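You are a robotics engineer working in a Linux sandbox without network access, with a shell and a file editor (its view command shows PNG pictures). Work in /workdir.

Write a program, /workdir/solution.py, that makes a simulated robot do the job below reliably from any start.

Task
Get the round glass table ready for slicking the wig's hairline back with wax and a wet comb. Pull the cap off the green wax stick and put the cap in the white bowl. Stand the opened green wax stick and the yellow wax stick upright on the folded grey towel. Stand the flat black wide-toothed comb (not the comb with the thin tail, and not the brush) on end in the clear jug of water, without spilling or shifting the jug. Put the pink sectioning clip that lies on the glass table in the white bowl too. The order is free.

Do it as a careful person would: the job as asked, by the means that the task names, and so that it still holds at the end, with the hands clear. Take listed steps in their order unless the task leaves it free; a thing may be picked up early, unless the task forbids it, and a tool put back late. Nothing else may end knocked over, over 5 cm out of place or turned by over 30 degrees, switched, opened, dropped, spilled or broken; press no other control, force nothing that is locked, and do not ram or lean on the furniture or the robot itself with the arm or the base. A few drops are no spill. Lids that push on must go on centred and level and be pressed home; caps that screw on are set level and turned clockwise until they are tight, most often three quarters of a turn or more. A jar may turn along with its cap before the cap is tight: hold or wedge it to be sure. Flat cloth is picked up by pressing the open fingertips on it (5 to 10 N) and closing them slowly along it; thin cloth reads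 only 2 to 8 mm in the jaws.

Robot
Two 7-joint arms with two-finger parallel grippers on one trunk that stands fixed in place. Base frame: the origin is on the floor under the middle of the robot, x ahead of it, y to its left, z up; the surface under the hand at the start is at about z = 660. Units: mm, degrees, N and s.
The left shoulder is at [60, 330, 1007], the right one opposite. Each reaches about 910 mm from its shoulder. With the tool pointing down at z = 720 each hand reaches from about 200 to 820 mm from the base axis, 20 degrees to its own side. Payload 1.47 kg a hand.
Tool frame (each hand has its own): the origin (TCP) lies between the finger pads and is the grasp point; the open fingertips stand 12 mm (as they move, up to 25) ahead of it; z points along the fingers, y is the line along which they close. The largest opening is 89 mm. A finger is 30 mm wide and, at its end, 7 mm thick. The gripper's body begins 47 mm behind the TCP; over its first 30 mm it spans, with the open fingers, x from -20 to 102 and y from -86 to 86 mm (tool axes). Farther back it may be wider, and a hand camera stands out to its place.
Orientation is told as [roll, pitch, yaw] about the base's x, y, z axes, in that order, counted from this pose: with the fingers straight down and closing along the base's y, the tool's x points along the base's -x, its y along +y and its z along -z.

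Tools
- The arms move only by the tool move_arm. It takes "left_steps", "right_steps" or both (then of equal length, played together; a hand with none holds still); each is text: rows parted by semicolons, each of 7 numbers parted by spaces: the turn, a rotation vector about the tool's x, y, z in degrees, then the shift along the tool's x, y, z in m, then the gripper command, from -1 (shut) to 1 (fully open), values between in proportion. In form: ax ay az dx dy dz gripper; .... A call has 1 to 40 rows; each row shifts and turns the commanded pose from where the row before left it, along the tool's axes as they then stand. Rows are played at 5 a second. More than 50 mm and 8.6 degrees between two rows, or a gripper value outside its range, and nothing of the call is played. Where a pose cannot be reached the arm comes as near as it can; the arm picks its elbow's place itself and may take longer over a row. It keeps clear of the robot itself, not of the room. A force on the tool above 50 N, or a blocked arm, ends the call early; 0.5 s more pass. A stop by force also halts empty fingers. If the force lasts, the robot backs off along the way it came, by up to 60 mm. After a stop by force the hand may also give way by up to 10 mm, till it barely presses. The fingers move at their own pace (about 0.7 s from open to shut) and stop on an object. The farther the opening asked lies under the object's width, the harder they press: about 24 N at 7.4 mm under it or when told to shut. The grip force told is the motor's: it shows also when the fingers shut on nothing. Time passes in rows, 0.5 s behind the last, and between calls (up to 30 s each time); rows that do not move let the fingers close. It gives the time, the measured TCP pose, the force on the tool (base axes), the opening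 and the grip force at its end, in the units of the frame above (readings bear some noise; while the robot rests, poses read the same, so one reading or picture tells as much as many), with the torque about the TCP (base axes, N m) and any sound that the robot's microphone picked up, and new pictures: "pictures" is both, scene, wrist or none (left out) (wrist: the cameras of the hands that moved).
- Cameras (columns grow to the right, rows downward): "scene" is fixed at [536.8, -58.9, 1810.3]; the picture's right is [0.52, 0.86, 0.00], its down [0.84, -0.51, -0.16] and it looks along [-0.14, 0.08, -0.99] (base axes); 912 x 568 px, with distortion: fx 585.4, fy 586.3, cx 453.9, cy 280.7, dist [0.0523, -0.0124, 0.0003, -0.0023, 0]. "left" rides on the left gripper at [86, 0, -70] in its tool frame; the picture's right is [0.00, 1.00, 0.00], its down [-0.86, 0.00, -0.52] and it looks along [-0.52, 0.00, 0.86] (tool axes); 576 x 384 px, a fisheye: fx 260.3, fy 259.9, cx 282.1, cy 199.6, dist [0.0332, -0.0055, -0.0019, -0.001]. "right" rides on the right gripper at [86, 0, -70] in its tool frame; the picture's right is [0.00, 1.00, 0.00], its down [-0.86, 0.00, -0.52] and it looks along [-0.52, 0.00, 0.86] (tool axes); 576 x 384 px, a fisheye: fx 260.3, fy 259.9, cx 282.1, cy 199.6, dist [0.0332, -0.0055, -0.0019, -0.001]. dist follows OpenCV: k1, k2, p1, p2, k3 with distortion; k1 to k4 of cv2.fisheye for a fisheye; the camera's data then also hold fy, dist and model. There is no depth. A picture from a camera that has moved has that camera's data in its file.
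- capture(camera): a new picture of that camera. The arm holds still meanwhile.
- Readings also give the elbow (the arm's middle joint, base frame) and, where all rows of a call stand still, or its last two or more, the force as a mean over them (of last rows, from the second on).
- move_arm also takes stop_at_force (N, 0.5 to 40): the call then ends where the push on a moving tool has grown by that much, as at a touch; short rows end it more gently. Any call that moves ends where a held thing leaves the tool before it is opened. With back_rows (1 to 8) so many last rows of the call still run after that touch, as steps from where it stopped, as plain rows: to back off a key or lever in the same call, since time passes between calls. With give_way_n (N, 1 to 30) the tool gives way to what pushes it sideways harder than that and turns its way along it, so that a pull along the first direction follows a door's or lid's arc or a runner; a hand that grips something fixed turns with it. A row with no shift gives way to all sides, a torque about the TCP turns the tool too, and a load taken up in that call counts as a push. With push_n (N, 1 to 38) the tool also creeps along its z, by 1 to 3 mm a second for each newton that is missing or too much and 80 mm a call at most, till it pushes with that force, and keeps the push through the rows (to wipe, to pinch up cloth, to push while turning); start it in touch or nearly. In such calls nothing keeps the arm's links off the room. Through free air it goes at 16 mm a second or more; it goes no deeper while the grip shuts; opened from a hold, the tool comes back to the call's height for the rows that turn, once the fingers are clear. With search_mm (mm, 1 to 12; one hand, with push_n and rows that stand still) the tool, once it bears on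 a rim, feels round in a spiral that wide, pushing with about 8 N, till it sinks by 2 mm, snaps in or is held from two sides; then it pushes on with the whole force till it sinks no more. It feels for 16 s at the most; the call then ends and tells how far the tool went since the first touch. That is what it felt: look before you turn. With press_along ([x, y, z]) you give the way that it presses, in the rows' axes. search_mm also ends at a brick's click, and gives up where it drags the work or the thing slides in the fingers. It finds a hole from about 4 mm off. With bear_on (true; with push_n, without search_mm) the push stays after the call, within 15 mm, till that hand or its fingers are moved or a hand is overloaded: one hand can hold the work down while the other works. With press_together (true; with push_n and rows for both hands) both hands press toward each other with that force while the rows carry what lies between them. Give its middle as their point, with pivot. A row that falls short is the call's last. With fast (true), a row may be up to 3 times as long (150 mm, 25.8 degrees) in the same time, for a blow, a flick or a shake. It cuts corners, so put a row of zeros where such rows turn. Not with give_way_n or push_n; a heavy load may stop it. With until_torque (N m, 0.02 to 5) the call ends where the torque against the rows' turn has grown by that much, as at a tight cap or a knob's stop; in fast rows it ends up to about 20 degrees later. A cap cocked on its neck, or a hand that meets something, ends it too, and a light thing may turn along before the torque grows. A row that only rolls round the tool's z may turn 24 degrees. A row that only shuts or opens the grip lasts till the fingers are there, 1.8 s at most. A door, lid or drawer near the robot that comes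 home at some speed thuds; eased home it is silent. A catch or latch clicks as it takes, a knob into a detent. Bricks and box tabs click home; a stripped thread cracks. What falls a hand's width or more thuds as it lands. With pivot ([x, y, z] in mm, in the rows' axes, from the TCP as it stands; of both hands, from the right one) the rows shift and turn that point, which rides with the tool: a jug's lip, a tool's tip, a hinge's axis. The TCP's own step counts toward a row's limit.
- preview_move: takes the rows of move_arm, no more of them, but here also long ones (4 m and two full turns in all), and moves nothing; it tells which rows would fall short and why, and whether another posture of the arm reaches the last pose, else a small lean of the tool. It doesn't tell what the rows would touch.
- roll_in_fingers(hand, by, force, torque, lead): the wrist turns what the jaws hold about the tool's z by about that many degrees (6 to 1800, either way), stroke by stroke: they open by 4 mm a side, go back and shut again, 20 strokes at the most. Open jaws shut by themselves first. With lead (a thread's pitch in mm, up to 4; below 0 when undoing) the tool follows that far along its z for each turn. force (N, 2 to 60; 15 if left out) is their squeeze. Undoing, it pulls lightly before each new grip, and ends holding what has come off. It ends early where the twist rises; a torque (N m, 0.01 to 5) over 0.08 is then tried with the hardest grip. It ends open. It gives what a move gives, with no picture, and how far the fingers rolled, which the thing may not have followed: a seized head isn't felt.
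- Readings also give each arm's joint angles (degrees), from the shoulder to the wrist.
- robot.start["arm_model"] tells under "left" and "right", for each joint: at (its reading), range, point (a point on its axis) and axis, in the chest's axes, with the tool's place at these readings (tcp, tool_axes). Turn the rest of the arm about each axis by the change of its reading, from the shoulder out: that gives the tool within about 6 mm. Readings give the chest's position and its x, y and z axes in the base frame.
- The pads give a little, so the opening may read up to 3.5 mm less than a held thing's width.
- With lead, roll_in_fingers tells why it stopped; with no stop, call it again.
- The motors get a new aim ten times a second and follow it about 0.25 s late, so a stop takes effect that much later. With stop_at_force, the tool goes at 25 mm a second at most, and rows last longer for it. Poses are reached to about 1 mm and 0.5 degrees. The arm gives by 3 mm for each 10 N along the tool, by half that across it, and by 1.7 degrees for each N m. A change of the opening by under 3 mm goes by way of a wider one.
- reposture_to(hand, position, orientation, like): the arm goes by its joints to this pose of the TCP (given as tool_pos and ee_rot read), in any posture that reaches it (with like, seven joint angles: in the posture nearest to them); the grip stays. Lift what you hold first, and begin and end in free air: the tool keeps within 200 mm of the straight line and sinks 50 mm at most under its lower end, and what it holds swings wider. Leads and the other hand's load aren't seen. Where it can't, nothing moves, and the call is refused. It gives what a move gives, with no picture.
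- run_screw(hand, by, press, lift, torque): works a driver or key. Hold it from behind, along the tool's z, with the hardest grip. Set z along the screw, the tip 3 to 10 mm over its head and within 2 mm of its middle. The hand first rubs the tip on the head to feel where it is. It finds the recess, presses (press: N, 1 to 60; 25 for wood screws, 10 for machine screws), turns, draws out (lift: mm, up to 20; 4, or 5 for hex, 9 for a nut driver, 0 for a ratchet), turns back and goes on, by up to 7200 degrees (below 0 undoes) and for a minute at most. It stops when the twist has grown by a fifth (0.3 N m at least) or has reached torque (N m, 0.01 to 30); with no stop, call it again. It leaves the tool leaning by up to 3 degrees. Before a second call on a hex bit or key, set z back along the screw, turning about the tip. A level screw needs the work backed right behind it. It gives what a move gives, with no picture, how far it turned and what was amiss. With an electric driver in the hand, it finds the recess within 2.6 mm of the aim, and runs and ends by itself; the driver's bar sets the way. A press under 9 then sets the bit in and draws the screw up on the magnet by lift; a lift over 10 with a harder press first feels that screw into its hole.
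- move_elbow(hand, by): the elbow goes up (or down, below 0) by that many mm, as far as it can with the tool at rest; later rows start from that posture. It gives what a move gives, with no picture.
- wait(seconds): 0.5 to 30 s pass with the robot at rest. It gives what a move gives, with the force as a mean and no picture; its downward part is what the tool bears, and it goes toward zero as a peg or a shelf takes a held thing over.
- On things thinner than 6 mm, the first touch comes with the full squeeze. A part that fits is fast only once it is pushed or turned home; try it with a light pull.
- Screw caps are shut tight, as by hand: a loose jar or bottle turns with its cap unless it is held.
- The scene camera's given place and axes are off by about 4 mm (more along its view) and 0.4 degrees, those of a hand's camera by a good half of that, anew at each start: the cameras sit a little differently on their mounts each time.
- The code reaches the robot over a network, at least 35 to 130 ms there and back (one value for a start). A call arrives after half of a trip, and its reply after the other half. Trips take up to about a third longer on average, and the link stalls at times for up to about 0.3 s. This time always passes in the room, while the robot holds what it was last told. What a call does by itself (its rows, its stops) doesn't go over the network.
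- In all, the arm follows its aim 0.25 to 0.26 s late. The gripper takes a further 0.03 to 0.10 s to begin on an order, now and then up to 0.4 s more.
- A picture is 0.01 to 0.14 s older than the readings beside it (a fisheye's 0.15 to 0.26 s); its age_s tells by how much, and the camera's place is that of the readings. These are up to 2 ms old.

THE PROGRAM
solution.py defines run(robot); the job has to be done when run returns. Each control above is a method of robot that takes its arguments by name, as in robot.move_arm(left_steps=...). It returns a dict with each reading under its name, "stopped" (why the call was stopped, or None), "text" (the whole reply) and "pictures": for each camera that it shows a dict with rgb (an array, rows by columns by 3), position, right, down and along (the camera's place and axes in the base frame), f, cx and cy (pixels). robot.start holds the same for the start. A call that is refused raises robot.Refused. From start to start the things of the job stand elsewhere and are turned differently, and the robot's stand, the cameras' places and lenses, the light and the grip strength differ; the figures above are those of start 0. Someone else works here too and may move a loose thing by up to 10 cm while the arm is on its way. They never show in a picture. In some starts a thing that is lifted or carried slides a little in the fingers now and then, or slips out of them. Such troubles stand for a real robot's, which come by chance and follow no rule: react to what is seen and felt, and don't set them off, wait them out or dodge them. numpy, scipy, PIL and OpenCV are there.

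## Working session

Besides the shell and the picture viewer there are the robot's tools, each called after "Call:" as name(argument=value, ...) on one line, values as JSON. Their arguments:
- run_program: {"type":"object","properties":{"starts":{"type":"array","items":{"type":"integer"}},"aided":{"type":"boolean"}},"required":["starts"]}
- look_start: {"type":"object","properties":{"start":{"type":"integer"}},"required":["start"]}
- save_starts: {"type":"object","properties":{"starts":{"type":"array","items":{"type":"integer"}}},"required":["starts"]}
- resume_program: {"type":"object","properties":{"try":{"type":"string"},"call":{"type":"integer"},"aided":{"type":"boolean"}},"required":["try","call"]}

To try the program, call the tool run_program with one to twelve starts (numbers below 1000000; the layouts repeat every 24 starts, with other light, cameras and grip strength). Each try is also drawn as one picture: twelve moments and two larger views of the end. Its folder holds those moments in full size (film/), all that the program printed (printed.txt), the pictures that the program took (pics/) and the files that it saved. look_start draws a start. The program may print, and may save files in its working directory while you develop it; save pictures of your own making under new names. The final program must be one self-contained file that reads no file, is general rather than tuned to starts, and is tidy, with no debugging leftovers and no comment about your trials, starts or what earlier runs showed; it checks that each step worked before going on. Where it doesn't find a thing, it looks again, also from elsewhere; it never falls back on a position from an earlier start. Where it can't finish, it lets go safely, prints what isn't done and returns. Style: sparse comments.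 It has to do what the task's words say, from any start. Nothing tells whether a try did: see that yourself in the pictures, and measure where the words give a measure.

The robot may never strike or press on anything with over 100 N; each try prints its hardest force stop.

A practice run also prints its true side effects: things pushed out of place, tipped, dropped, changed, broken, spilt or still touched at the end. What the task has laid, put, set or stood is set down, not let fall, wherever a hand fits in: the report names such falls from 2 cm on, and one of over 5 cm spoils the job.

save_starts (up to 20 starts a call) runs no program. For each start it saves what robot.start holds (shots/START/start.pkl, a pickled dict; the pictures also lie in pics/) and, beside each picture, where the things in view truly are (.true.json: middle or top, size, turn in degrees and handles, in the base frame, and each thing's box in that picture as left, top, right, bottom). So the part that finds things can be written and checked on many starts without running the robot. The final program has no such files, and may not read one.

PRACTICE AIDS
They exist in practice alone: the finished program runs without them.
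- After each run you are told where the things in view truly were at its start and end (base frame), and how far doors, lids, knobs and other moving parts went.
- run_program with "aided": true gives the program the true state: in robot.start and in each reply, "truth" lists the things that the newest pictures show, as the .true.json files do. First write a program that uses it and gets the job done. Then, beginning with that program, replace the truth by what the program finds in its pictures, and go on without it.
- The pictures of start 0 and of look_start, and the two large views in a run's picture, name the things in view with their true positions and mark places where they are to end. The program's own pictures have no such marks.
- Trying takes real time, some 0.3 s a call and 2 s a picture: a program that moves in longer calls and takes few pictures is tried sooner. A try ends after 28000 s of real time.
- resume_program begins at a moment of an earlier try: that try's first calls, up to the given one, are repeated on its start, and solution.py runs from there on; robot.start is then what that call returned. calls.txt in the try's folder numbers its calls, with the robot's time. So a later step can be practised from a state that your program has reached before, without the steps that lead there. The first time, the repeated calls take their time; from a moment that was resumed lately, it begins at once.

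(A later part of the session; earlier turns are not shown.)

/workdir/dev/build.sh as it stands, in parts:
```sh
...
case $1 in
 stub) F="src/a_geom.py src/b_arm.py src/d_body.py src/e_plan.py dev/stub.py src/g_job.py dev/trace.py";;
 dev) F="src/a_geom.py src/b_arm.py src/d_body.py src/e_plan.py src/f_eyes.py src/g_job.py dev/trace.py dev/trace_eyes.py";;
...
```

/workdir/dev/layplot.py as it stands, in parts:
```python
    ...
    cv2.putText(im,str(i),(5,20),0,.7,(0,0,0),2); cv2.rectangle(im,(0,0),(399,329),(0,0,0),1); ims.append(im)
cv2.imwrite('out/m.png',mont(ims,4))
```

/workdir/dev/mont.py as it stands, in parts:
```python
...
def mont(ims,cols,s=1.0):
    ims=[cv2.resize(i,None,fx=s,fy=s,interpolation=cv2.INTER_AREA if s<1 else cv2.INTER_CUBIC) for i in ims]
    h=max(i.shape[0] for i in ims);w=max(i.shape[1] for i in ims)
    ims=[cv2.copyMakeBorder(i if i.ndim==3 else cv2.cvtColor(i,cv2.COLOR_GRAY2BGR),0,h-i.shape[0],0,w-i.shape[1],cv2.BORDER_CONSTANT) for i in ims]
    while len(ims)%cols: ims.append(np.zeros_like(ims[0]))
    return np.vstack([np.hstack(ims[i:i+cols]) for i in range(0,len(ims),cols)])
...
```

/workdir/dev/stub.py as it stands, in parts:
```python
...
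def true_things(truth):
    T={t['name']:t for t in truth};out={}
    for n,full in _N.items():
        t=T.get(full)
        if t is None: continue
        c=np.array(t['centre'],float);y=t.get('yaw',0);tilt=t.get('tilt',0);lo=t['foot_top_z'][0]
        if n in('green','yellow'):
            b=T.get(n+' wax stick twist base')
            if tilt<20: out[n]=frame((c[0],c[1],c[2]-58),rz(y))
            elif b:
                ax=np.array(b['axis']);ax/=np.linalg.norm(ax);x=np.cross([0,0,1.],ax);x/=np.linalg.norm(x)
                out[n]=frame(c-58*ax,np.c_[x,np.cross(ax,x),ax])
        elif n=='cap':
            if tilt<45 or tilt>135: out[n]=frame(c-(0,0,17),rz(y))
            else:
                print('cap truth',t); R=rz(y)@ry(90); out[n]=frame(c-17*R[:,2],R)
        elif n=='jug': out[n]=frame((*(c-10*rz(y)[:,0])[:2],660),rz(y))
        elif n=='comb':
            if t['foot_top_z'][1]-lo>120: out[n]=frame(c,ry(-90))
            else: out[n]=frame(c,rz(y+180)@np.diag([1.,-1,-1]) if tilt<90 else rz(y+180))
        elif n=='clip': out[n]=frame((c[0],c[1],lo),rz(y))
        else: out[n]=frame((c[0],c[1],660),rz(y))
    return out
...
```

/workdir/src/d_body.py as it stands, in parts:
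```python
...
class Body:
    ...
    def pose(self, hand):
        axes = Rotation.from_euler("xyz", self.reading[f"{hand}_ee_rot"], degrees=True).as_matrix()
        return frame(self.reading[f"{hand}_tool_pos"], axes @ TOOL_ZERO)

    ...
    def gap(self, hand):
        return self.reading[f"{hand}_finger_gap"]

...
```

Call:
run_program(starts=[1,2,3,4,5,6,7,8], aided=true)

```text
start 1: the program ran to its end; ended at 574 s after 379 calls; force stops 0; side effects: none; picture: runs/009_start1/film.png
truly, at the start (base frame, mm): green hair wax stick middle [361.0, -361.0, 718.0], turned 45.0 degrees; tint bowl middle [242.0, -242.0, 689.0], turned 141.0 degrees; folded hand towel middle [561.0, -118.0, 687.0], turned 129.0 degrees; yellow hair wax stick middle [459.0, -569.0, 718.0], turned 23.0 degrees; wide-tooth comb middle [234.0, -52.0, 663.0], turned -145.0 degrees; water jug middle [674.0, -367.0, 717.0], turned 140.0 degrees; sectioning clip middle [333.0, -503.0, 665.0], turned 38.0 degrees; yellow stick wax middle [459.0, -569.0, 760.0], slid to 8.0 (shut 0.0, open 8.0); wax stick cap middle [361.0, -361.0, 766.0], turned 45.0 degrees; pink clip jaw middle [333.0, -503.0, 672.0], turned to -0.0 degrees (shut 0.0, open 28.0); yellow wax stick twist base middle [459.0, -569.0, 666.0], turned to 540.0 degrees (shut 0.0, open 540.0); green wax stick twist base middle [361.0, -361.0, 666.0], turned to -0.0 degrees (shut 0.0, open 540.0); foam mousse pump middle [637.0, 140.0, 821.0], slid to -0.0 (shut 0.0, open 13.0); tail comb middle [608.0, -559.0, 662.0], turned 70.0 degrees
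truly, at the end (base frame, mm): green hair wax stick middle [526.0, -74.0, 774.0], turned 75.0 degrees; tint bowl middle [242.0, -243.0, 689.0], turned 141.0 degrees; folded hand towel middle [561.0, -118.0, 687.0], turned 129.0 degrees; yellow hair wax stick middle [596.0, -161.0, 774.0], turned 98.0 degrees; wide-tooth comb middle [623.0, -591.0, 663.0], turned -73.0 degrees; water jug middle [674.0, -367.0, 717.0], turned 140.0 degrees; sectioning clip middle [222.0, -250.0, 696.0], turned 148.0 degrees; yellow stick wax middle [596.0, -161.0, 815.0], slid to 8.0 (shut 0.0, open 8.0); pink clip jaw middle [225.0, -252.0, 701.0], turned to -0.0 degrees (shut 0.0, open 28.0); wax stick cap middle [254.0, -233.0, 681.0], turned 30.0 degrees; foam mousse pump middle [637.0, 140.0, 821.0], slid to -0.0 (shut 0.0, open 13.0)
truly, parts that move: yellow stick wax slides from 0 (shut) to 8 (open) mm: 8 at the start, 8 to 8 on the way, 8 at the end; pink clip jaw turns from 0 (shut) to 28 (open) degrees: -0 at the start, -0 to -0 on the way, -0 at the end; yellow wax stick twist base turns from 0 (shut) to 540 (open) degrees: 540 at the start, 539.9 to 540 on the way, 540 at the end; green wax stick twist base turns from 0 (shut) to 540 (open) degrees: -0 at the start, -0 to 0.4 on the way, 0.4 at the end; foam mousse pump slides from 0 (shut) to 13 (open) mm: -0 at the start, -0 to -0 on the way, -0 at the end
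4.  689.] gap 50.0 stopped in row 3 (right hand): the force on the tool changed by as much as was asked; the  
Looking again: the fingertips did not touch where they should.
t354 STEP comb right cost 0.7 jug
   t369 r [ 609. -525.  689.] gap 50.0 stopped in row 3 (right hand): the force on the tool changed by as much as was asked; the  
Looking again: the fingertips did not touch where they should.
t376 STEP comb right cost 0.7 jug
   t391 r [ 610. -522.  689.] gap 50.3 stopped in row 3 (right hand): the force on the tool changed by as much as was asked; the  
Looking again: the fingertips did not touch where they should.
t398 STEP comb right cost 0.7 jug
   t413 r [ 611. -524.  690.] gap 49.7 stopped in row 3 (right hand): the force on the tool changed by as much as was asked; the  
Looking again: the fingertips did not touch where they should.
t420 STEP comb right cost 0.7 jug
   t434 r [ 610. -525.  689.] gap 50.1 stopped in row 3 (right hand): the force on the tool changed by as much as was asked; the  
Looking again: the fingertips did not touch where they should.
t442 STEP comb right cost 0.7 jug
   t456 r [ 611. -524.  689.] gap 49.9 stopped in row 3 (right hand): the force on the tool changed by as much as was asked; the  
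Looking again: the fingertips did not touch where they should.
t464 STEP comb right cost 0.7 jug
   t478 r [ 612. -524.  689.] gap 50.3 stopped in row 3 (right hand): the force on the tool changed by as much as was asked; the  
Looking again: the fingertips did not touch where they should.
t485 STEP comb right cost 0.7 jug
   t500 r [ 613. -524.  690.] gap 49.8 stopped in row 3 (right hand): the force on the tool changed by as much as was asked; the  
Looking again: the fingertips did not touch where they should.
t507 STEP comb right cost 0.7 jug
   t522 r [ 612. -524.  689.] gap 50.0 stopped in row 3 (right hand): the force on the tool changed by as much as was asked; the  
Looking again: the fingertips did not touch where they should.
t529 STEP comb right cost 0.7 jug
   t544 r [ 614. -525.  690.] gap 50.2 stopped in row 3 (right hand): the force on the tool changed by as much as was asked; the  
Looking again: the fingertips did not touch where they should.
t551 STEP comb right cost 0.7 jug
   t566 r [ 614. -523.  690.] gap 49.5 stopped in row 3 (right hand): the force on the tool changed by as much as was asked; the  
Looking again: the fingertips did not touch where they should.
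Not done: the comb does not stand in the jug.

start 2: the program ran to its end; ended at 307 s after 186 calls; force stops 0; side effects: none; picture: runs/009_start2/film.png
truly, at the start (base frame, mm): green hair wax stick middle [560.0, -100.0, 718.0], turned 90.0 degrees; tint bowl middle [401.0, -121.0, 689.0], turned 44.0 degrees; folded hand towel middle [503.0, 175.0, 687.0], turned 171.0 degrees; yellow hair wax stick middle [777.0, -177.0, 718.0], turned 68.0 degrees; wide-tooth comb middle [232.0, 64.0, 663.0], turned -72.0 degrees; water jug middle [734.0, 64.0, 717.0], turned 36.0 degrees; sectioning clip middle [660.0, -212.0, 665.0], turned -26.0 degrees; wax stick cap middle [560.0, -100.0, 766.0], turned 90.0 degrees; foam mousse pump middle [401.0, 450.0, 821.0], slid to -0.0 (shut 0.0, open 13.0); green wax stick twist base middle [560.0, -100.0, 666.0], turned to -0.0 degrees (shut 0.0, open 540.0); pink clip jaw middle [659.0, -211.0, 672.0], turned to -0.0 degrees (shut 0.0, open 28.0)
truly, at the end (base frame, mm): green hair wax stick middle [557.0, 166.0, 774.0], turned 75.0 degrees; tint bowl middle [402.0, -122.0, 689.0], turned 44.0 degrees; folded hand towel middle [503.0, 175.0, 687.0], turned 171.0 degrees; yellow hair wax stick middle [448.0, 182.0, 774.0], turned 83.0 degrees; wide-tooth comb middle [750.0, 71.0, 756.0], turned -151.0 degrees; water jug middle [734.0, 64.0, 717.0], turned 36.0 degrees; sectioning clip middle [383.0, -131.0, 695.0], turned -32.0 degrees; foam mousse pump middle [401.0, 450.0, 821.0], slid to -0.0 (shut 0.0, open 13.0); yellow stick wax middle [448.0, 182.0, 815.0], slid to 8.0 (shut 0.0, open 8.0); foam mousse bottle middle [400.0, 450.0, 733.0], turned 90.0 degrees; yellow wax stick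 twist base middle [448.0, 182.0, 721.0], turned to 540.0 degrees (shut 0.0, open 540.0)
truly, parts that move: foam mousse pump slides from 0 (shut) to 13 (open) mm: -0 at the start, -0 to -0 on the way, -0 at the end; green wax stick twist base turns from 0 (shut) to 540 (open) degrees: -0 at the start, -0 to 0.4 on the way, 0.3 at the end; pink clip jaw turns from 0 (shut) to 28 (open) degrees: -0 at the start, -0 to -0 on the way, -0 at the end; yellow stick wax slides from 0 (shut) to 8 (open) mm: 8 at the start, 8 to 8 on the way, 8 at the end; yellow wax stick twist base turns from 0 (shut) to 540 (open) degrees: 540 at the start, 540 to 540 on the way, 540 at the end
t28 STEP cap left cost 1.6 bowl
   t64 l [560. -97. 822.] gap 48.2  ['heard: pop']
   held off [ 0. -4. -1.]
   t90 l [ 400. -112.  698.] gap 48.2 stopped in row 24 (left hand): the force on the tool changed by as much as was asked; the  
t102 STEP green left cost 0.0 towel
   held off [0. 1. 2.]
   t132 l [557. 167. 794.] gap 45.6 stopped in row 8 (left hand): the force on the tool changed by as much as was asked; the c 
t143 STEP yellow right cost 0.5 towel
   held off [-1. -1.  0.]
   t173 r [448. 182. 795.] gap 45.6 stopped in row 8 (right hand): the force on the tool changed by as much as was asked; the  
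t183 STEP clip right cost 0.1 bowl
   t202 r [ 638. -201.  684.] gap 41.4 stopped in row 4 (right hand): the force on the tool changed by as much as was asked; the  
   t217 r [ 375. -129.  737.] gap 13.5 stopped in row 21 (right hand): the force on the tool changed by as much as was asked; the 
   seen clip [ 376. -130.  701.] -> [ 383. -131.  663.] survey
t230 STEP comb left cost 0.4 slide
   t245 l [232.   4. 688.] gap 66.3 stopped in row 4 (left hand): the force on the tool changed by as much as was asked; the c 
t257 STEP comb right cost 0.3 jug
   t275 r [263. 156. 685.] gap 50.5 stopped in row 4 (right hand): the force on the tool changed by as much as was asked; the  
   t295 r [732.  72. 838.] gap 25.0 stopped in row 38 (right hand): the force on the tool changed by as much as was asked; the 
   seen comb [748.  71. 768.] -> [750.  71. 756.] survey
Done.

start 3: the program ran to its end; ended at 362 s after 218 calls; force stops 0; side effects: mousse tipped; mousse was pushed out of place; picture: runs/009_start3/film.png
truly, at the start (base frame, mm): green hair wax stick middle [510.0, -100.0, 718.0], turned 90.0 degrees; tint bowl middle [390.0, -154.0, 689.0], turned -12.0 degrees; folded hand towel middle [428.0, 162.0, 687.0], turned -96.0 degrees; yellow hair wax stick middle [727.0, -177.0, 718.0], turned 68.0 degrees; wide-tooth comb middle [278.0, 299.0, 663.0], turned -92.0 degrees; water jug middle [625.0, 31.0, 717.0], turned 21.0 degrees; sectioning clip middle [606.0, -109.0, 665.0], turned -17.0 degrees; wax stick cap middle [510.0, -100.0, 766.0], turned 90.0 degrees; green wax stick twist base middle [510.0, -100.0, 666.0], turned to -0.0 degrees (shut 0.0, open 540.0); foam mousse pump middle [351.0, 450.0, 821.0], slid to -0.0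 (shut 0.0, open 13.0); pink clip jaw middle [605.0, -109.0, 672.0], turned to -0.0 degrees (shut 0.0, open 28.0); yellow stick wax middle [727.0, -177.0, 760.0], slid to 8.0 (shut 0.0, open 8.0); foam mousse bottle middle [350.0, 450.0, 733.0], turned 90.0 degrees; yellow wax stick twist base middle [727.0, -177.0, 666.0], turned to 540.0 degrees (shut 0.0, open 540.0)
truly, at the end (base frame, mm): green hair wax stick middle [436.0, 218.0, 774.0], turned 105.0 degrees; tint bowl middle [390.0, -154.0, 689.0], turned -12.0 degrees; folded hand towel middle [428.0, 162.0, 687.0], turned -96.0 degrees; yellow hair wax stick middle [423.0, 108.0, 774.0], turned 157.0 degrees; wide-tooth comb middle [614.0, 0.0, 756.0], turned 88.0 degrees; water jug middle [625.0, 31.0, 717.0], turned 21.0 degrees; sectioning clip middle [373.0, -142.0, 696.0], turned 89.0 degrees; yellow stick wax middle [423.0, 108.0, 815.0], slid to 8.0 (shut 0.0, open 8.0); foam mousse bottle middle [399.0, 388.0, 685.0], turned 38.0 degrees; green wax stick twist base middle [436.0, 218.0, 721.0], turned to 0.0 degrees (shut 0.0, open 540.0); foam mousse pump middle [455.0, 319.0, 684.0], slid to -0.0 (shut 0.0, open 13.0)
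truly, parts that move: green wax stick twist base turns from 0 (shut) to 540 (open) degrees: -0 at the start, -0 to 0.1 on the way, 0 at the end; foam mousse pump slides from 0 (shut) to 13 (open) mm: -0 at the start, -0 to -0 on the way, -0 at the end; pink clip jaw turns from 0 (shut) to 28 (open) degrees: -0 at the start, -0 to -0 on the way, -0 at the end; yellow stick wax slides from 0 (shut) to 8 (open) mm: 8 at the start, 8 to 8 on the way, 8 at the end; yellow wax stick twist base turns from 0 (shut) to 540 (open) degrees: 540 at the start, 540 to 540 on the way, 540 at the end
 left cost 5.3 bowl
   t59 l [507. -98. 823.] gap 48.3  ['heard: pop']
   held off [-5.  1.  0.]
   t85 l [ 397. -157.  699.] gap 48.3 stopped in row 24 (left hand): the force on the tool changed by as much as was asked; the  
t98 STEP green left cost 0.0 towel
   held off [  1.   1. -11.]
   t126 l [434. 215. 806.] gap 44.6 stopped in row 6 (left hand): the force on the tool changed by as much as was asked; the c 
   seen green [436. 217. 727.] -> [436. 218. 716.] survey
t137 STEP yellow right cost 0.3 towel
   held off [ 0.  1. -5.]
   t166 r [422. 105. 800.] gap 45.6 stopped in row 7 (right hand): the force on the tool changed by as much as was asked; the  
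t175 STEP clip right cost 6.2 bowl
   t192 r [ 634. -117.  686.] gap 41.6 stopped in row 4 (right hand): the force on the tool changed by as much as was asked; the  
   t208 r [ 372. -135.  740.] gap 11.9 stopped in row 21 (right hand): the force on the tool changed by as much as was asked; the 
   seen clip [ 372. -138.  701.] -> [ 373. -142.  664.] survey
t219 STEP comb left cost 7.6 jug
   t240 l [271. 365. 685.] gap 50.0 stopped in row 4 (left hand): the force on the tool changed by as much as was asked; the c 
   t251 l [ 559.  143. 1016.] gap 24.2  ['left hand out of reach, approached as far as the arm can: row 38 (row 38: joint 2, 7 at its end (1 is at the shoulder); short by 4.0 mm and 2.0 degrees)']
   t252 l [ 559.  141. 1017.] gap 24.2  ['left hand out of reach, approached as far as the arm can: row 1 (row 1: joint 2, 7 at its end (1 is at the shoulder); short by 12.0 mm and 5.0 degrees)']
   t265 l [268. 368. 689.] gap 23.6 stopped in row 14 (left hand): the force on the tool changed by as much as was asked; the  
Looking again: the comb could not be set down at its goal.
   seen comb [275. 301. 664.] -> [276. 315. 663.] survey
   seen bottle [350. 450. 660.] -> [399. 388. 660.] survey
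t280 STEP comb left cost 2.3 jug
   t295 l [268. 388. 687.] gap 49.5 stopped in row 4 (left hand): the force on the tool changed by as much as was asked; the c 
Looking again: the fingers missed the comb.
   seen comb [276. 315. 663.] -> [266. 244. 663.] survey
t306 STEP comb left cost 3.6 jug
   t327 l [259. 318. 688.] gap 49.9 stopped in row 3 (left hand): the force on the tool changed by as much as was asked; the c 
   t351 l [627.  14. 844.] gap 25.0 stopped in row 38 (left hand): the force on the tool changed by as much as was asked; the  
   seen comb [617.   1. 768.] -> [614.   0. 756.] survey
Done.

start 4: the program ran to its end; ended at 268 s after 164 calls; force stops 0; side effects: none; picture: runs/009_start4/film.png
truly, at the start (base frame, mm): green hair wax stick middle [537.0, -113.0, 718.0], turned 45.0 degrees; tint bowl middle [418.0, 11.0, 689.0], turned -76.0 degrees; folded hand towel middle [625.0, 148.0, 687.0], turned 52.0 degrees; yellow hair wax stick middle [636.0, -322.0, 718.0], turned 23.0 degrees; wide-tooth comb middle [601.0, 387.0, 663.0], turned 30.0 degrees; water jug middle [790.0, -22.0, 717.0], turned -128.0 degrees; sectioning clip middle [714.0, -261.0, 665.0], turned -135.0 degrees; wax stick cap middle [537.0, -113.0, 766.0], turned 45.0 degrees; yellow stick wax middle [636.0, -322.0, 760.0], slid to 8.0 (shut 0.0, open 8.0); green wax stick twist base middle [537.0, -113.0, 666.0], turned to -0.0 degrees (shut 0.0, open 540.0); yellow wax stick twist base middle [636.0, -322.0, 666.0], turned to 540.0 degrees (shut 0.0, open 540.0)
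truly, at the end (base frame, mm): green hair wax stick middle [659.0, 191.0, 774.0], turned 60.0 degrees; tint bowl middle [419.0, 11.0, 689.0], turned -76.0 degrees; folded hand towel middle [625.0, 148.0, 687.0], turned 52.0 degrees; yellow hair wax stick middle [591.0, 103.0, 774.0], turned -22.0 degrees; wide-tooth comb middle [812.0, -36.0, 756.0], turned 128.0 degrees; water jug middle [790.0, -22.0, 717.0], turned -128.0 degrees; sectioning clip middle [409.0, 25.0, 695.0], turned 3.0 degrees; yellow stick wax middle [591.0, 103.0, 815.0], slid to 8.0 (shut 0.0, open 8.0)
truly, parts that move: yellow stick wax slides from 0 (shut) to 8 (open) mm: 8 at the start, 8 to 8 on the way, 8 at the end; green wax stick twist base turns from 0 (shut) to 540 (open) degrees: -0 at the start, -0 to 1.2 on the way, 0 at the end; yellow wax stick twist base turns from 0 (shut) to 540 (open) degrees: 540 at the start, 540 to 540 on the way, 540 at the end; foam mousse pump slides from 0 (shut) to 13 (open) mm: -0 at the start, -0 to -0 on the way, -0 at the end; pink clip jaw turns from 0 (shut) to 28 (open) degrees: -0 at the start, -0 to -0 on the way, -0 at the end
t26 STEP cap left cost 1.5 bowl
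   t60 l [ 538. -111.  823.] gap 48.8  ['heard: pop']
   held off [0. 4. 0.]
   t90 l [418.   2. 698.] gap 48.5 stopped in row 24 (left hand): the force on the tool changed by as much as was asked; the  
t100 STEP green left cost 0.0 towel
   held off [-1.  1.  1.]
   t129 l [658. 191. 794.] gap 45.5 stopped in row 9 (left hand): the force on the tool changed by as much as was asked; the c 
t138 STEP yellow right cost 0.0 towel
   held off [0. 0. 1.]
   t166 r [590. 101. 794.] gap 45.4 stopped in row 9 (right hand): the force on the tool changed by as much as was asked; the  
t175 STEP clip right cost 0.0 bowl
   t192 r [ 732. -245.  684.] gap 41.5 stopped in row 3 (right hand): the force on the tool changed by as much as was asked; the  
   t208 r [400.  28. 737.] gap 14.0 stopped in row 21 (right hand): the force on the tool changed by as much as was asked; the 
   seen clip [402.  28. 702.] -> [409.  25. 663.] survey
t220 STEP comb left cost 0.7 jug
   t236 l [549. 344. 685.] gap 50.0 stopped in row 4 (left hand): the force on the tool changed by as much as was asked; the c 
   t257 l [811. -19. 837.] gap 24.7 stopped in row 38 (left hand): the force on the tool changed by as much as was asked; the  
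   seen comb [809. -35. 768.] -> [812. -36. 756.] survey
Done.

start 5: the program ran to its end; ended at 338 s after 198 calls; force stops 0; side effects: none; picture: runs/009_start5/film.png
truly, at the start (base frame, mm): green hair wax stick middle [560.0, 0.0, 718.0], turned 90.0 degrees; tint bowl middle [413.0, 34.0, 689.0], turned 29.0 degrees; folded hand towel middle [517.0, 321.0, 687.0], turned 103.0 degrees; yellow hair wax stick middle [777.0, -77.0, 718.0], turned 68.0 degrees; wide-tooth comb middle [258.0, 392.0, 663.0], turned 112.0 degrees; water jug middle [852.0, 253.0, 717.0], turned 107.0 degrees; sectioning clip middle [720.0, 19.0, 665.0], turned 41.0 degrees; wax stick cap middle [560.0, 0.0, 766.0], turned 90.0 degrees; foam mousse pump middle [401.0, 550.0, 821.0], slid to -0.0 (shut 0.0, open 13.0); foam mousse bottle middle [400.0, 550.0, 733.0], turned 90.0 degrees; yellow stick wax middle [777.0, -77.0, 760.0], slid to 8.0 (shut 0.0, open 8.0); green wax stick twist base middle [560.0, 0.0, 666.0], turned to -0.0 degrees (shut 0.0, open 540.0); pink clip jaw middle [719.0, 18.0, 672.0], turned to -0.0 degrees (shut 0.0, open 28.0)
truly, at the end (base frame, mm): green hair wax stick middle [530.0, 266.0, 774.0], turned 45.0 degrees; tint bowl middle [411.0, 35.0, 689.0], turned 29.0 degrees; folded hand towel middle [517.0, 321.0, 687.0], turned 103.0 degrees; yellow hair wax stick middle [504.0, 374.0, 774.0], turned 39.0 degrees; wide-tooth comb middle [888.0, 253.0, 768.0], turned -168.0 degrees; water jug middle [852.0, 253.0, 717.0], turned 107.0 degrees; sectioning clip middle [435.0, 27.0, 696.0], turned 102.0 degrees; yellow stick wax middle [504.0, 374.0, 815.0], slid to 8.0 (shut 0.0, open 8.0); foam mousse pump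 middle [401.0, 550.0, 821.0], slid to -0.0 (shut 0.0, open 13.0); yellow wax stick twist base middle [504.0, 374.0, 721.0], turned to 539.5 degrees (shut 0.0, open 540.0); foam mousse bottle middle [400.0, 550.0, 733.0], turned 90.0 degrees; green wax stick twist base middle [530.0, 266.0, 721.0], turned to 0.1 degrees (shut 0.0, open 540.0)
truly, parts that move: foam mousse pump slides from 0 (shut) to 13 (open) mm: -0 at the start, -0 to -0 on the way, -0 at the end; yellow stick wax slides from 0 (shut) to 8 (open) mm: 8 at the start, 8 to 8 on the way, 8 at the end; green wax stick twist base turns from 0 (shut) to 540 (open) degrees: -0 at the start, -0 to 0.1 on the way, 0.1 at the end; pink clip jaw turns from 0 (shut) to 28 (open) degrees: -0 at the start, -0 to -0 on the way, -0 at the end; yellow wax stick twist base turns from 0 (shut) to 540 (open) degrees: 540 at the start, 539.5 to 540 on the way, 539.5 at the end
t29 STEP cap left cost 1.4 bowl
   t60 l [559.   3. 823.] gap 48.7  ['heard: pop']
   t77 l [480.  61. 824.] gap 48.7  ['left hand out of reach, approached as far as the arm can: row 18 (row 18: joint 7 at its end (1 is at the shoulder); short by 4.0 mm and 5.0 degrees)']
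   t78 l [480.  61. 832.] gap 48.7  ['left hand out of reach, approached as far as the arm can: row 1 (row 1: joint 7 at its end (1 is at the shoulder); short by 9.0 mm and 0.0 degrees)']
   t86 l [536.  89. 812.] gap 54.7  ['heard: thud']
Looking again: the cap could not be set down at its goal.
t98 STEP cap left cost 1.0 bowl
   seen cap [537.  87. 784.] -> [699. 215. 660.] left cap -
Looking again: the cap has moved.
t110 STEP cap left cost 1.1 bowl
   held off [-4. -2.  0.]
   t144 l [396.  26. 697.] gap 48.3 stopped in row 23 (left hand): the force on the tool changed by as much as was asked; the  
t156 STEP green left cost 0.0 towel
   held off [-0. -0.  1.]
   t185 l [530. 268. 794.] gap 44.7 stopped in row 9 (left hand): the force on the tool changed by as much as was asked; the c 
t196 STEP yellow left cost 1.9 towel
   held off [ 0. -0.  1.]
   t229 l [503. 377. 793.] gap 45.3 stopped in row 8 (left hand): the force on the tool changed by as much as was asked; the c 
t241 STEP clip right cost 1.0 bowl
   t260 r [697.   1. 686.] gap 41.3 stopped in row 4 (right hand): the force on the tool changed by as much as was asked; the  
   t275 r [438.  18. 740.] gap 14.7 stopped in row 21 (right hand): the force on the tool changed by as much as was asked; the 
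   seen clip [437.  21. 700.] -> [435.  27. 663.] survey
t286 STEP comb left cost 2.2 jug
   t302 l [292. 331. 687.] gap 49.9 stopped in row 4 (left hand): the force on the tool changed by as much as was asked; the c 
   t326 l [866. 259. 836.] gap 24.7 stopped in row 39 (left hand): the force on the tool changed by as much as was asked; the  
   seen comb [882. 253. 762.] -> [888. 253. 768.] survey
Done.

start 6: the program crashed; ended at 299 s after 180 calls; force stops 0; side effects: none; picture: runs/009_start6/film.png
truly, at the start (base frame, mm): green hair wax stick middle [560.0, 0.0, 718.0], turned 90.0 degrees; tint bowl middle [251.0, 150.0, 689.0], turned -111.0 degrees; folded hand towel middle [521.0, 245.0, 687.0], turned 78.0 degrees; yellow hair wax stick middle [777.0, -78.0, 718.0], turned 68.0 degrees; wide-tooth comb middle [279.0, 357.0, 663.0], turned 19.0 degrees; water jug middle [767.0, 263.0, 717.0], turned -83.0 degrees; sectioning clip middle [669.0, -97.0, 665.0], turned -162.0 degrees; wax stick cap middle [560.0, 0.0, 766.0], turned 90.0 degrees; green wax stick twist base middle [560.0, 0.0, 666.0], turned to -0.0 degrees (shut 0.0, open 540.0); foam mousse pump middle [401.0, 550.0, 821.0], slid to -0.0 (shut 0.0, open 13.0); pink clip jaw middle [670.0, -96.0, 672.0], turned to -0.0 degrees (shut 0.0, open 28.0); yellow stick wax middle [777.0, -78.0, 760.0], slid to 8.0 (shut 0.0, open 8.0)
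truly, at the end (base frame, mm): green hair wax stick middle [533.0, 298.0, 774.0], turned 150.0 degrees; tint bowl middle [251.0, 150.0, 689.0], turned -111.0 degrees; folded hand towel middle [521.0, 245.0, 687.0], turned 78.0 degrees; yellow hair wax stick middle [511.0, 192.0, 774.0], turned 128.0 degrees; wide-tooth comb middle [300.0, 380.0, 663.0], turned 19.0 degrees; water jug middle [767.0, 263.0, 717.0], turned -83.0 degrees; sectioning clip middle [233.0, 141.0, 695.0], turned -32.0 degrees; foam mousse pump middle [401.0, 550.0, 821.0], slid to -0.0 (shut 0.0, open 13.0); yellow stick wax middle [511.0, 192.0, 815.0], slid to 8.0 (shut 0.0, open 8.0); foam mousse bottle middle [400.0, 550.0, 733.0], turned 90.0 degrees; green wax stick twist base middle [533.0, 298.0, 721.0], turned to 0.1 degrees (shut 0.0, open 540.0); yellow wax stick twist base middle [511.0, 192.0, 721.0], turned to 540.0 degrees (shut 0.0, open 540.0)
truly, parts that move: green wax stick twist base turns from 0 (shut) to 540 (open) degrees: -0 at the start, -0 to 0.1 on the way, 0.1 at the end; foam mousse pump slides from 0 (shut) to 13 (open) mm: -0 at the start, -0 to -0 on the way, -0 at the end; pink clip jaw turns from 0 (shut) to 28 (open) degrees: -0 at the start, -0 to -0 on the way, -0 at the end; yellow stick wax slides from 0 (shut) to 8 (open) mm: 8 at the start, 8 to 8 on the way, 8 at the end; yellow wax stick twist base turns from 0 (shut) to 540 (open) degrees: 540 at the start, 540 to 540 on the way, 540 at the end
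t29 STEP cap left cost 1.4 bowl
   t63 l [560.   2. 823.] gap 48.1  ['heard: pop']
   held off [-3. -2. -1.]
   t90 l [258. 154. 698.] gap 48.1 stopped in row 24 (left hand): the force on the tool changed by as much as was asked; the  
t100 STEP green left cost 0.0 towel
   held off [-0. -1.  2.]
   t132 l [532. 301. 794.] gap 44.8 stopped in row 9 (left hand): the force on the tool changed by as much as was asked; the c 
t143 STEP yellow right cost 0.0 towel
   held off [-0. -0.  3.]
   t175 r [510. 190. 793.] gap 45.8 stopped in row 9 (right hand): the force on the tool changed by as much as was asked; the  
t184 STEP clip right cost 0.0 bowl
   t202 r [693. -90. 684.] gap 42.7 stopped in row 4 (right hand): the force on the tool changed by as much as was asked; the  
   t220 r [223. 142. 736.] gap 14.8 stopped in row 22 (right hand): the force on the tool changed by as much as was asked; the 
   seen clip [224. 142. 700.] -> [233. 141. 663.] survey
t233 STEP comb left cost 0.2 slide
   t252 l [332. 374. 688.] gap 65.8 stopped in row 4 (left hand): the force on the tool changed by as much as was asked; the c 
t265 STEP comb left cost 18.2 slide
   t285 l [355. 377. 688.] gap 65.8 stopped in row 4 (left hand): the force on the tool changed by as much as was asked; the c 
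Traceback (most recent call last):
  File "solution.py", line 1024, in run
    Job(robot).run()
    ~~~~~~~~~~~~~~^^
  File "solution.py", line 816, in run
    name, plan = self.next_step()
                 ~~~~~~~~~~~~~~^^
  File "solution.py", line 1036, in ns2
    n,p=ns(s)
        ~~^^^
  File "solution.py", line 840, in next_step
    options.append((name, self.plan(name)))
                          ~~~~~~~~~^^^^^^
  File "solution.py", line 858, in plan
    relay = plan_transfer(body, name, "table", things)
  File "solution.py", line 629, in plan_transfer
    total, i, _, _ = rate_carries(name, home, arm, room, things, q, held, cost)
                     ~~~~~~~~~~~~^^^^^^^^^^^^^^^^^^^^^^^^^^^^^^^^^^^^^^^^^^^^^^
  File "solution.py", line 570, in rate_carries
    goal_cost, goal = map(np.array, zip(*goals(name, home, things, room)))
    ^^^^^^^^^^^^^^^
ValueError: not enough values to unpack (expected 2, got 0)

start 7: the program ran to its end; ended at 353 s after 205 calls; force stops 0; side effects: none; picture: runs/009_start7/film.png
truly, at the start (base frame, mm): green hair wax stick middle [510.0, -100.0, 718.0], turned 90.0 degrees; tint bowl middle [323.0, -127.0, 689.0], turned 85.0 degrees; folded hand towel middle [454.0, 216.0, 687.0], turned -169.0 degrees; yellow hair wax stick middle [727.0, -177.0, 718.0], turned 68.0 degrees; wide-tooth comb middle [222.0, 167.0, 663.0], turned 71.0 degrees; water jug middle [668.0, -4.0, 717.0], turned 129.0 degrees; sectioning clip middle [555.0, -239.0, 665.0], turned 172.0 degrees; wax stick cap middle [510.0, -100.0, 766.0], turned 90.0 degrees; foam mousse pump middle [351.0, 450.0, 821.0], slid to -0.0 (shut 0.0, open 13.0); foam mousse bottle middle [350.0, 450.0, 733.0], turned 90.0 degrees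; pink clip jaw middle [556.0, -239.0, 672.0], turned to -0.0 degrees (shut 0.0, open 28.0); green wax stick twist base middle [510.0, -100.0, 666.0], turned to -0.0 degrees (shut 0.0, open 540.0); yellow stick wax middle [727.0, -177.0, 760.0], slid to 8.0 (shut 0.0, open 8.0)
truly, at the end (base frame, mm): green hair wax stick middle [510.0, 227.0, 774.0], turned 87.0 degrees; tint bowl middle [323.0, -127.0, 689.0], turned 85.0 degrees; folded hand towel middle [454.0, 216.0, 687.0], turned -169.0 degrees; yellow hair wax stick middle [402.0, 205.0, 774.0], turned 52.0 degrees; wide-tooth comb middle [701.0, -7.0, 756.0], turned -168.0 degrees; water jug middle [668.0, -4.0, 717.0], turned 129.0 degrees; sectioning clip middle [302.0, -129.0, 696.0], turned -120.0 degrees; foam mousse pump middle [351.0, 450.0, 821.0], slid to -0.0 (shut 0.0, open 13.0); yellow stick wax middle [402.0, 205.0, 815.0], slid to 8.0 (shut 0.0, open 8.0); foam mousse bottle middle [350.0, 450.0, 733.0], turned 90.0 degrees; yellow wax stick twist base middle [402.0, 205.0, 721.0], turned to 540.0 degrees (shut 0.0, open 540.0); green wax stick twist base middle [510.0, 227.0, 721.0], turned to 0.4 degrees (shut 0.0, open 540.0)
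truly, parts that move: foam mousse pump slides from 0 (shut) to 13 (open) mm: -0 at the start, -0 to -0 on the way, -0 at the end; pink clip jaw turns from 0 (shut) to 28 (open) degrees: -0 at the start, -0 to -0 on the way, -0 at the end; green wax stick twist base turns from 0 (shut) to 540 (open) degrees: -0 at the start, -0 to 0.4 on the way, 0.4 at the end; yellow stick wax slides from 0 (shut) to 8 (open) mm: 8 at the start, 8 to 8 on the way, 8 at the end; yellow wax stick twist base turns from 0 (shut) to 540 (open) degrees: 540 at the start, 540 to 540 on the way, 540 at the end
t28 STEP cap left cost 2.3 bowl
   t60 l [509. -98. 823.] gap 48.4  ['heard: pop']
   held off [-3.  3.  1.]
   t87 l [ 329. -134.  698.] gap 48.1 stopped in row 24 (left hand): the force on the tool changed by as much as was asked; the  
t99 STEP green left cost 0.0 towel
   held off [  0.   1. -11.]
   t130 l [508. 225. 806.] gap 44.9 stopped in row 5 (left hand): the force on the tool changed by as much as was asked; the c 
   seen green [509. 227. 727.] -> [510. 227. 716.] survey
t140 STEP yellow right cost 0.3 towel
   held off [-0. -0. -5.]
   t173 r [401. 203. 800.] gap 45.3 stopped in row 7 (right hand): the force on the tool changed by as much as was asked; the  
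t183 STEP clip left cost 0.3 bowl
   t203 l [ 527. -237.  686.] gap 42.5 stopped in row 4 (left hand): the force on the tool changed by as much as was asked; the c 
   t218 l [ 298. -134.  742.] gap 11.8 stopped in row 21 (left hand): the force on the tool changed by as much as was asked; the  
   seen clip [ 299. -132.  702.] -> [ 302. -129.  664.] survey
t229 STEP comb right cost 0.6 slide
   t250 r [250. 185. 682.] gap 66.0 stopped in row 5 (right hand): the force on the tool changed by as much as was asked; the  
   seen comb [247. 115. 663.] -> [207. 219. 663.] survey
t266 STEP comb right cost 20.3 slide
   t285 r [228. 271. 690.] gap 66.1 stopped in row 4 (right hand): the force on the tool changed by as much as was asked; the  
   seen comb [232. 144. 663.] -> [229. 153. 663.] survey
t301 STEP comb left cost 2.3 jug
   t319 l [242.  86. 685.] gap 49.5 stopped in row 4 (left hand): the force on the tool changed by as much as was asked; the c 
   t340 l [684.   1. 833.] gap 24.3 stopped in row 39 (left hand): the force on the tool changed by as much as was asked; the  
Done.

start 8: the program ran to its end; ended at 281 s after 181 calls; force stops 0; side effects: none; picture: runs/009_start8/film.png
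truly, at the start (base frame, mm): green hair wax stick middle [361.0, -361.0, 718.0], turned 45.0 degrees; tint bowl middle [226.0, -301.0, 689.0], turned -40.0 degrees; folded hand towel middle [488.0, -127.0, 687.0], turned 131.0 degrees; yellow hair wax stick middle [459.0, -569.0, 718.0], turned 23.0 degrees; wide-tooth comb middle [223.0, -29.0, 663.0], turned 51.0 degrees; water jug middle [715.0, -395.0, 717.0], turned 178.0 degrees; sectioning clip middle [530.0, -465.0, 665.0], turned 23.0 degrees; wax stick cap middle [361.0, -361.0, 766.0], turned 45.0 degrees; green wax stick twist base middle [361.0, -361.0, 666.0], turned to -0.0 degrees (shut 0.0, open 540.0); yellow stick wax middle [459.0, -569.0, 760.0], slid to 8.0 (shut 0.0, open 8.0); foam mousse pump middle [637.0, 140.0, 821.0], slid to -0.0 (shut 0.0, open 13.0); pink clip jaw middle [530.0, -465.0, 672.0], turned to -0.0 degrees (shut 0.0, open 28.0); foam mousse bottle middle [636.0, 141.0, 733.0], turned 45.0 degrees; yellow wax stick twist base middle [459.0, -569.0, 666.0], turned to 540.0 degrees (shut 0.0, open 540.0)
truly, at the end (base frame, mm): green hair wax stick middle [523.0, -168.0, 774.0], turned 105.0 degrees; tint bowl middle [228.0, -304.0, 689.0], turned -39.0 degrees; folded hand towel middle [488.0, -127.0, 687.0], turned 131.0 degrees; yellow hair wax stick middle [453.0, -86.0, 774.0], turned 23.0 degrees; wide-tooth comb middle [712.0, -419.0, 756.0], turned 60.0 degrees; water jug middle [715.0, -395.0, 717.0], turned 178.0 degrees; sectioning clip middle [212.0, -312.0, 695.0], turned -35.0 degrees; yellow stick wax middle [453.0, -86.0, 815.0], slid to 8.0 (shut 0.0, open 8.0); pink clip jaw middle [214.0, -313.0, 701.0], turned to -0.0 degrees (shut 0.0, open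 28.0); wax stick cap middle [243.0, -296.0, 681.0], turned -16.0 degrees; foam mousse pump middle [637.0, 140.0, 821.0], slid to -0.0 (shut 0.0, open 13.0)
truly, parts that move: green wax stick twist base turns from 0 (shut) to 540 (open) degrees: -0 at the start, -0 to 0.5 on the way, 0.3 at the end; yellow stick wax slides from 0 (shut) to 8 (open) mm: 8 at the start, 8 to 8 on the way, 8 at the end; foam mousse pump slides from 0 (shut) to 13 (open) mm: -0 at the start, -0 to -0 on the way, -0 at the end; pink clip jaw turns from 0 (shut) to 28 (open) degrees: -0 at the start, -0 to -0 on the way, -0 at the end; yellow wax stick twist base turns from 0 (shut) to 540 (open) degrees: 540 at the start, 539.9 to 540 on the way, 539.9 at the end
t20 STEP cap left cost 1.8 bowl
   t54 l [ 361. -358.  822.] gap 48.6  ['heard: pop']
   held off [-4. -2. -1.]
   t79 l [ 234. -297.  698.] gap 48.6 stopped in row 24 (left hand): the force on the tool changed by as much as was asked; the  
t90 STEP green left cost 0.0 towel
   held off [-1.  1. -0.]
   t117 l [ 522. -168.  795.] gap 45.1 stopped in row 8 (left hand): the force on the tool changed by as much as was asked; the c 
t126 STEP yellow right cost 0.4 towel
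   held off [-2.  0. -1.]
   t152 r [453. -86. 796.] gap 45.2 stopped in row 8 (right hand): the force on the tool changed by as much as was asked; the  
t161 STEP clip right cost 2.1 bowl
   t175 r [ 502. -477.  686.] gap 42.2 stopped in row 4 (right hand): the force on the tool changed by as much as was asked; the  
   t190 r [ 200. -308.  740.] gap 14.6 stopped in row 22 (right hand): the force on the tool changed by as much as was asked; the 
   seen clip [ 203. -309.  700.] -> [ 212. -312.  663.] survey
t199 STEP comb right cost 0.3 slide
   t217 r [256.  13. 688.] gap 65.9 stopped in row 4 (right hand): the force on the tool changed by as much as was asked; the  
t230 STEP comb right cost 3.2 jug
   t246 r [231. -76. 683.] gap 50.0 stopped in row 4 (right hand): the force on the tool changed by as much as was asked; the  
   t269 r [ 686. -442.  826.] gap 25.2 stopped in row 37 (right hand): the force on the tool changed by as much as was asked; the 
   seen comb [ 711. -418.  768.] -> [ 712. -419.  756.] survey
Done.
```

```bash
cd /workdir; cut -c1-200 runs/009_start1/printed.txt | head -42; head -3 runs/009_start1/calls.txt; ls runs/009_start1/pics | tr '\n' ' ' | sed 's/[0-9]*_[a-z]*.json //g'
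```

```text
t27 STEP cap left cost 1.9 bowl
   t60 l [ 363. -360.  822.] gap 48.7  ['heard: pop']
   held off [-2. -3.  2.]
   t82 l [ 248. -238.  696.] gap 48.7 stopped in row 24 (left hand): the force on the tool changed by as much as was asked; the  
t95 STEP green left cost 0.0 towel
   held off [-1.  1.  2.]
   t127 l [525. -73. 794.] gap 45.2 stopped in row 9 (left hand): the force on the tool changed by as much as was asked; the c 
t136 STEP yellow right cost 0.0 towel
   held off [1. 0. 0.]
   t166 r [ 598. -162.  794.] gap 45.5 stopped in row 8 (right hand): the force on the tool changed by as much as was asked; the  
t177 STEP clip right cost 1.0 bowl
   t194 r [ 355. -486.  686.] gap 41.9 stopped in row 4 (right hand): the force on the tool changed by as much as was asked; the  
   t210 r [ 216. -249.  741.] gap 12.1 stopped in row 21 (right hand): the force on the tool changed by as much as was asked; the 
   seen clip [ 218. -250.  701.] -> [ 222. -250.  664.] survey
t219 STEP comb right cost 0.2 jug
   t237 r [282.  -4. 685.] gap 49.5 stopped in row 4 (right hand): the force on the tool changed by as much as was asked; the  
   t258 r [ 690. -387.  823.] gap 25.3 stopped in row 40 (right hand): the force on the tool changed by as much as was asked; the 
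   seen comb [ 680. -400.  753.] -> [ 667. -546.  663.] survey
t270 STEP comb right cost 0.5 slide
   t286 r [ 680. -604.  688.] gap 66.0 stopped in row 4 (right hand): the force on the tool changed by as much as was asked; the  
t300 STEP comb right cost 18.3 slide
   t318 r [ 668. -621.  688.] gap 65.9 stopped in row 4 (right hand): the force on the tool changed by as much as was asked; the  
t332 STEP comb right cost 0.7 jug
   t346 r [ 610. -524.  689.] gap 50.0 stopped in row 3 (right hand): the force on the tool changed by as much as was asked; the  
Looking again: the fingertips did not touch where they should.
t354 STEP comb right cost 0.7 jug
   t369 r [ 609. -525.  689.] gap 50.0 stopped in row 3 (right hand): the force on the tool changed by as much as was asked; the  
Looking again: the fingertips did not touch where they should.
t376 STEP comb right cost 0.7 jug
   t391 r [ 610. -522.  689.] gap 50.3 stopped in row 3 (right hand): the force on the tool changed by as much as was asked; the  
Looking again: the fingertips did not touch where they should.
t398 STEP comb right cost 0.7 jug
   t413 r [ 611. -524.  690.] gap 49.7 stopped in row 3 (right hand): the force on the tool changed by as much as was asked; the  
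Looking again: the fingertips did not touch where they should.
t420 STEP comb right cost 0.7 jug
   t434 r [ 610. -525.  689.] gap 50.1 stopped in row 3 (right hand): the force on the tool changed by as much as was asked; the  
Looking again: the fingertips did not touch where they should.
t442 STEP comb right cost 0.7 jug
   t456 r [ 611. -524.  689.] gap 49.9 stopped in row 3 (right hand): the force on the tool changed by as much as was asked; the  
Looking again: the fingertips did not touch where they should.
t464 STEP comb right cost 0.7 jug
   t478 r [ 612. -524.  689.] gap 50.3 stopped in row 3 (right hand): the force on the tool changed by as much as was asked; the  
1 2.1 s reposture_to
2 4.2 s reposture_to
3 6.4 s reposture_to
000_left.png 000_right.png 000_scene.png 006_scene.png 007_left.png 008_right.png 011_left.png 015_left.png 020_right.png 023_right.png 031_right.png 033_right.png 057_left.png 058_scene.png 059_right.png 071_scene.png 072_left.png 073_right.png 080_left.png 082_left.png 089_left.png 090_scene.png 091_right.png 100_scene.png 101_left.png 102_right.png 108_right.png 110_right.png 117_right.png 118_scene.png 119_left.png 129_scene.png 130_left.png 131_right.png 136_right.png 139_right.png 148_right.png 149_scene.png 150_left.png 159_scene.png 160_left.png 161_right.png 165_right.png 168_right.png 177_right.png 178_scene.png 179_left.png 189_scene.png 190_left.png 191_right.png 196_right.png 198_right.png 212_scene.png 213_left.png 214_right.png 219_right.png 221_right.png 234_scene.png 235_left.png 236_right.png 240_right.png 242_right.png 251_scene.png 252_left.png 253_right.png 257_right.png 259_right.png 268_scene.png 269_left.png 270_right.png 274_right.png 276_right.png 285_scene.png 286_left.png 287_right.png 291_right.png 293_right.png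 302_scene.png 303_left.png 304_right.png 308_right.png 310_right.png 318_scene.png 319_left.png 320_right.png 324_right.png 326_right.png 334_scene.png 335_left.png 336_right.png 340_right.png 342_right.png 350_scene.png 351_left.png 352_right.png 356_right.png 358_right.png 366_scene.png 367_left.png 368_right.png 372_right.png 374_right.png 382_scene.png 383_left.png 384_right.png 388_right.png 390_right.png 398_scene.png 399_left.png 400_right.png 404_right.png 406_right.png 414_scene.png 415_left.png 416_right.png 
```

View /workdir/runs/009_start1/film.png

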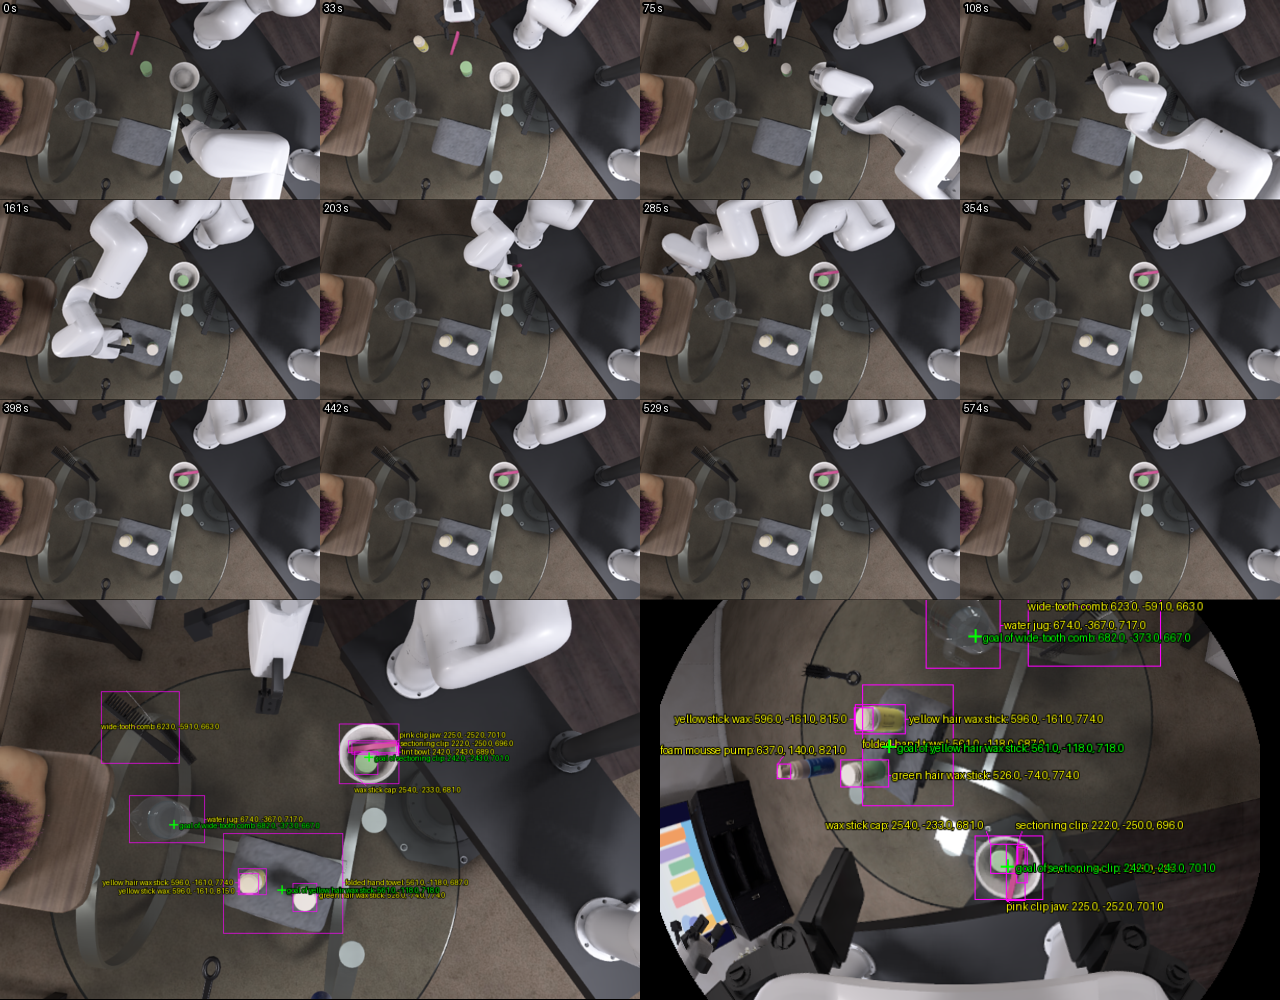

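```bash
cd /workdir; cat > dev/looks.py <<'E'
import pickle,glob,cv2,numpy as np
def load(f):
    d=pickle.load(open(f,'rb'))
    for p in d['pictures'].values(): p['rgb']=cv2.imdecode(p['rgb'],1)
    return d
def tags(run): return [(f,pickle.load(open(f,'rb'))['tag']) for f in sorted(glob.glob(run+'/look*.pkl'))]
E
python - <<'E'
import sys;sys.path.insert(0,'dev')
from looks import *;from mont import mont
exec(''.join(open(f).read() for f in ['src/a_geom.py']))
ims=[]
import os
for run in sorted(glob.glob('runs/00[89]_*')):
    for f,t in tags(run):
        if t.endswith('jug comb'):
            d=load(f);h=t.split()[0];c=d['truth'].get('wide-tooth comb');R=Rotation.from_euler('xyz',d[h+'_ee_rot'],degrees=True).as_matrix()@np.diag([-1,1,-1])
            print(run,h,'centre in tool',((np.array(c['centre'])-d[h+'_tool_pos'])@R).round(),c['foot_top_z'],c['tilt'],c['yaw'],'gap',d[h+'_finger_gap'],'tz',R[:,2].round(2),'tx',R[:,0].round(2))
            ims.append(d['pictures'][h]['rgb'][...,::-1].copy());cv2.putText(ims[-1],run[9:],(5,20),0,.6,(0,255,255))
cv2.imwrite('out/m.png',mont(ims,3,.9))
E
```

```text
runs/008_start0 left centre in tool [-61.  10.  36.] [818.0, 1026.0] 80 135.0 gap 25.0 tz [ 0.66 -0.67 -0.34] tx [ 0.24 -0.24  0.94]
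runs/009_start1 right centre in tool [-42.  11.  74.] [827.0, 1025.0] 112 -93.0 gap 25.3 tz [ 0.   -0.94 -0.35] tx [ 0.   -0.35  0.94]
runs/009_start2 right centre in tool [-62.  10.  36.] [819.0, 1028.0] 80 -146.0 gap 25.0 tz [ 0.81  0.47 -0.34] tx [0.29 0.17 0.94]
runs/009_start3 left centre in tool [-50.   9.  60.] [875.0, 1083.0] 80 90.0 gap 25.0 tz [-0.   -0.76 -0.64] tx [-0.   -0.64  0.76]
runs/009_start4 left centre in tool [-61.   9.  37.] [875.0, 1083.0] 80 117.0 gap 24.7 tz [ 0.47 -0.81 -0.34] tx [ 0.17 -0.29  0.94]
runs/009_start5 left centre in tool [-52.  10.  50.] [919.0, 1128.0] 82 -163.0 gap 24.7 tz [ 0.83  0.23 -0.5 ] tx [0.49 0.13 0.86]
runs/009_start7 left centre in tool [-62.  10.  37.] [872.0, 1081.0] 80 -168.0 gap 25.3 tz [ 0.91  0.25 -0.34] tx [0.33 0.09 0.94]
runs/009_start8 right centre in tool [ 63. -10.  23.] [872.0, 1080.0] 100 58.0 gap 25.2 tz [0.5  0.85 0.17] tx [ 0.09  0.15 -0.98]
```

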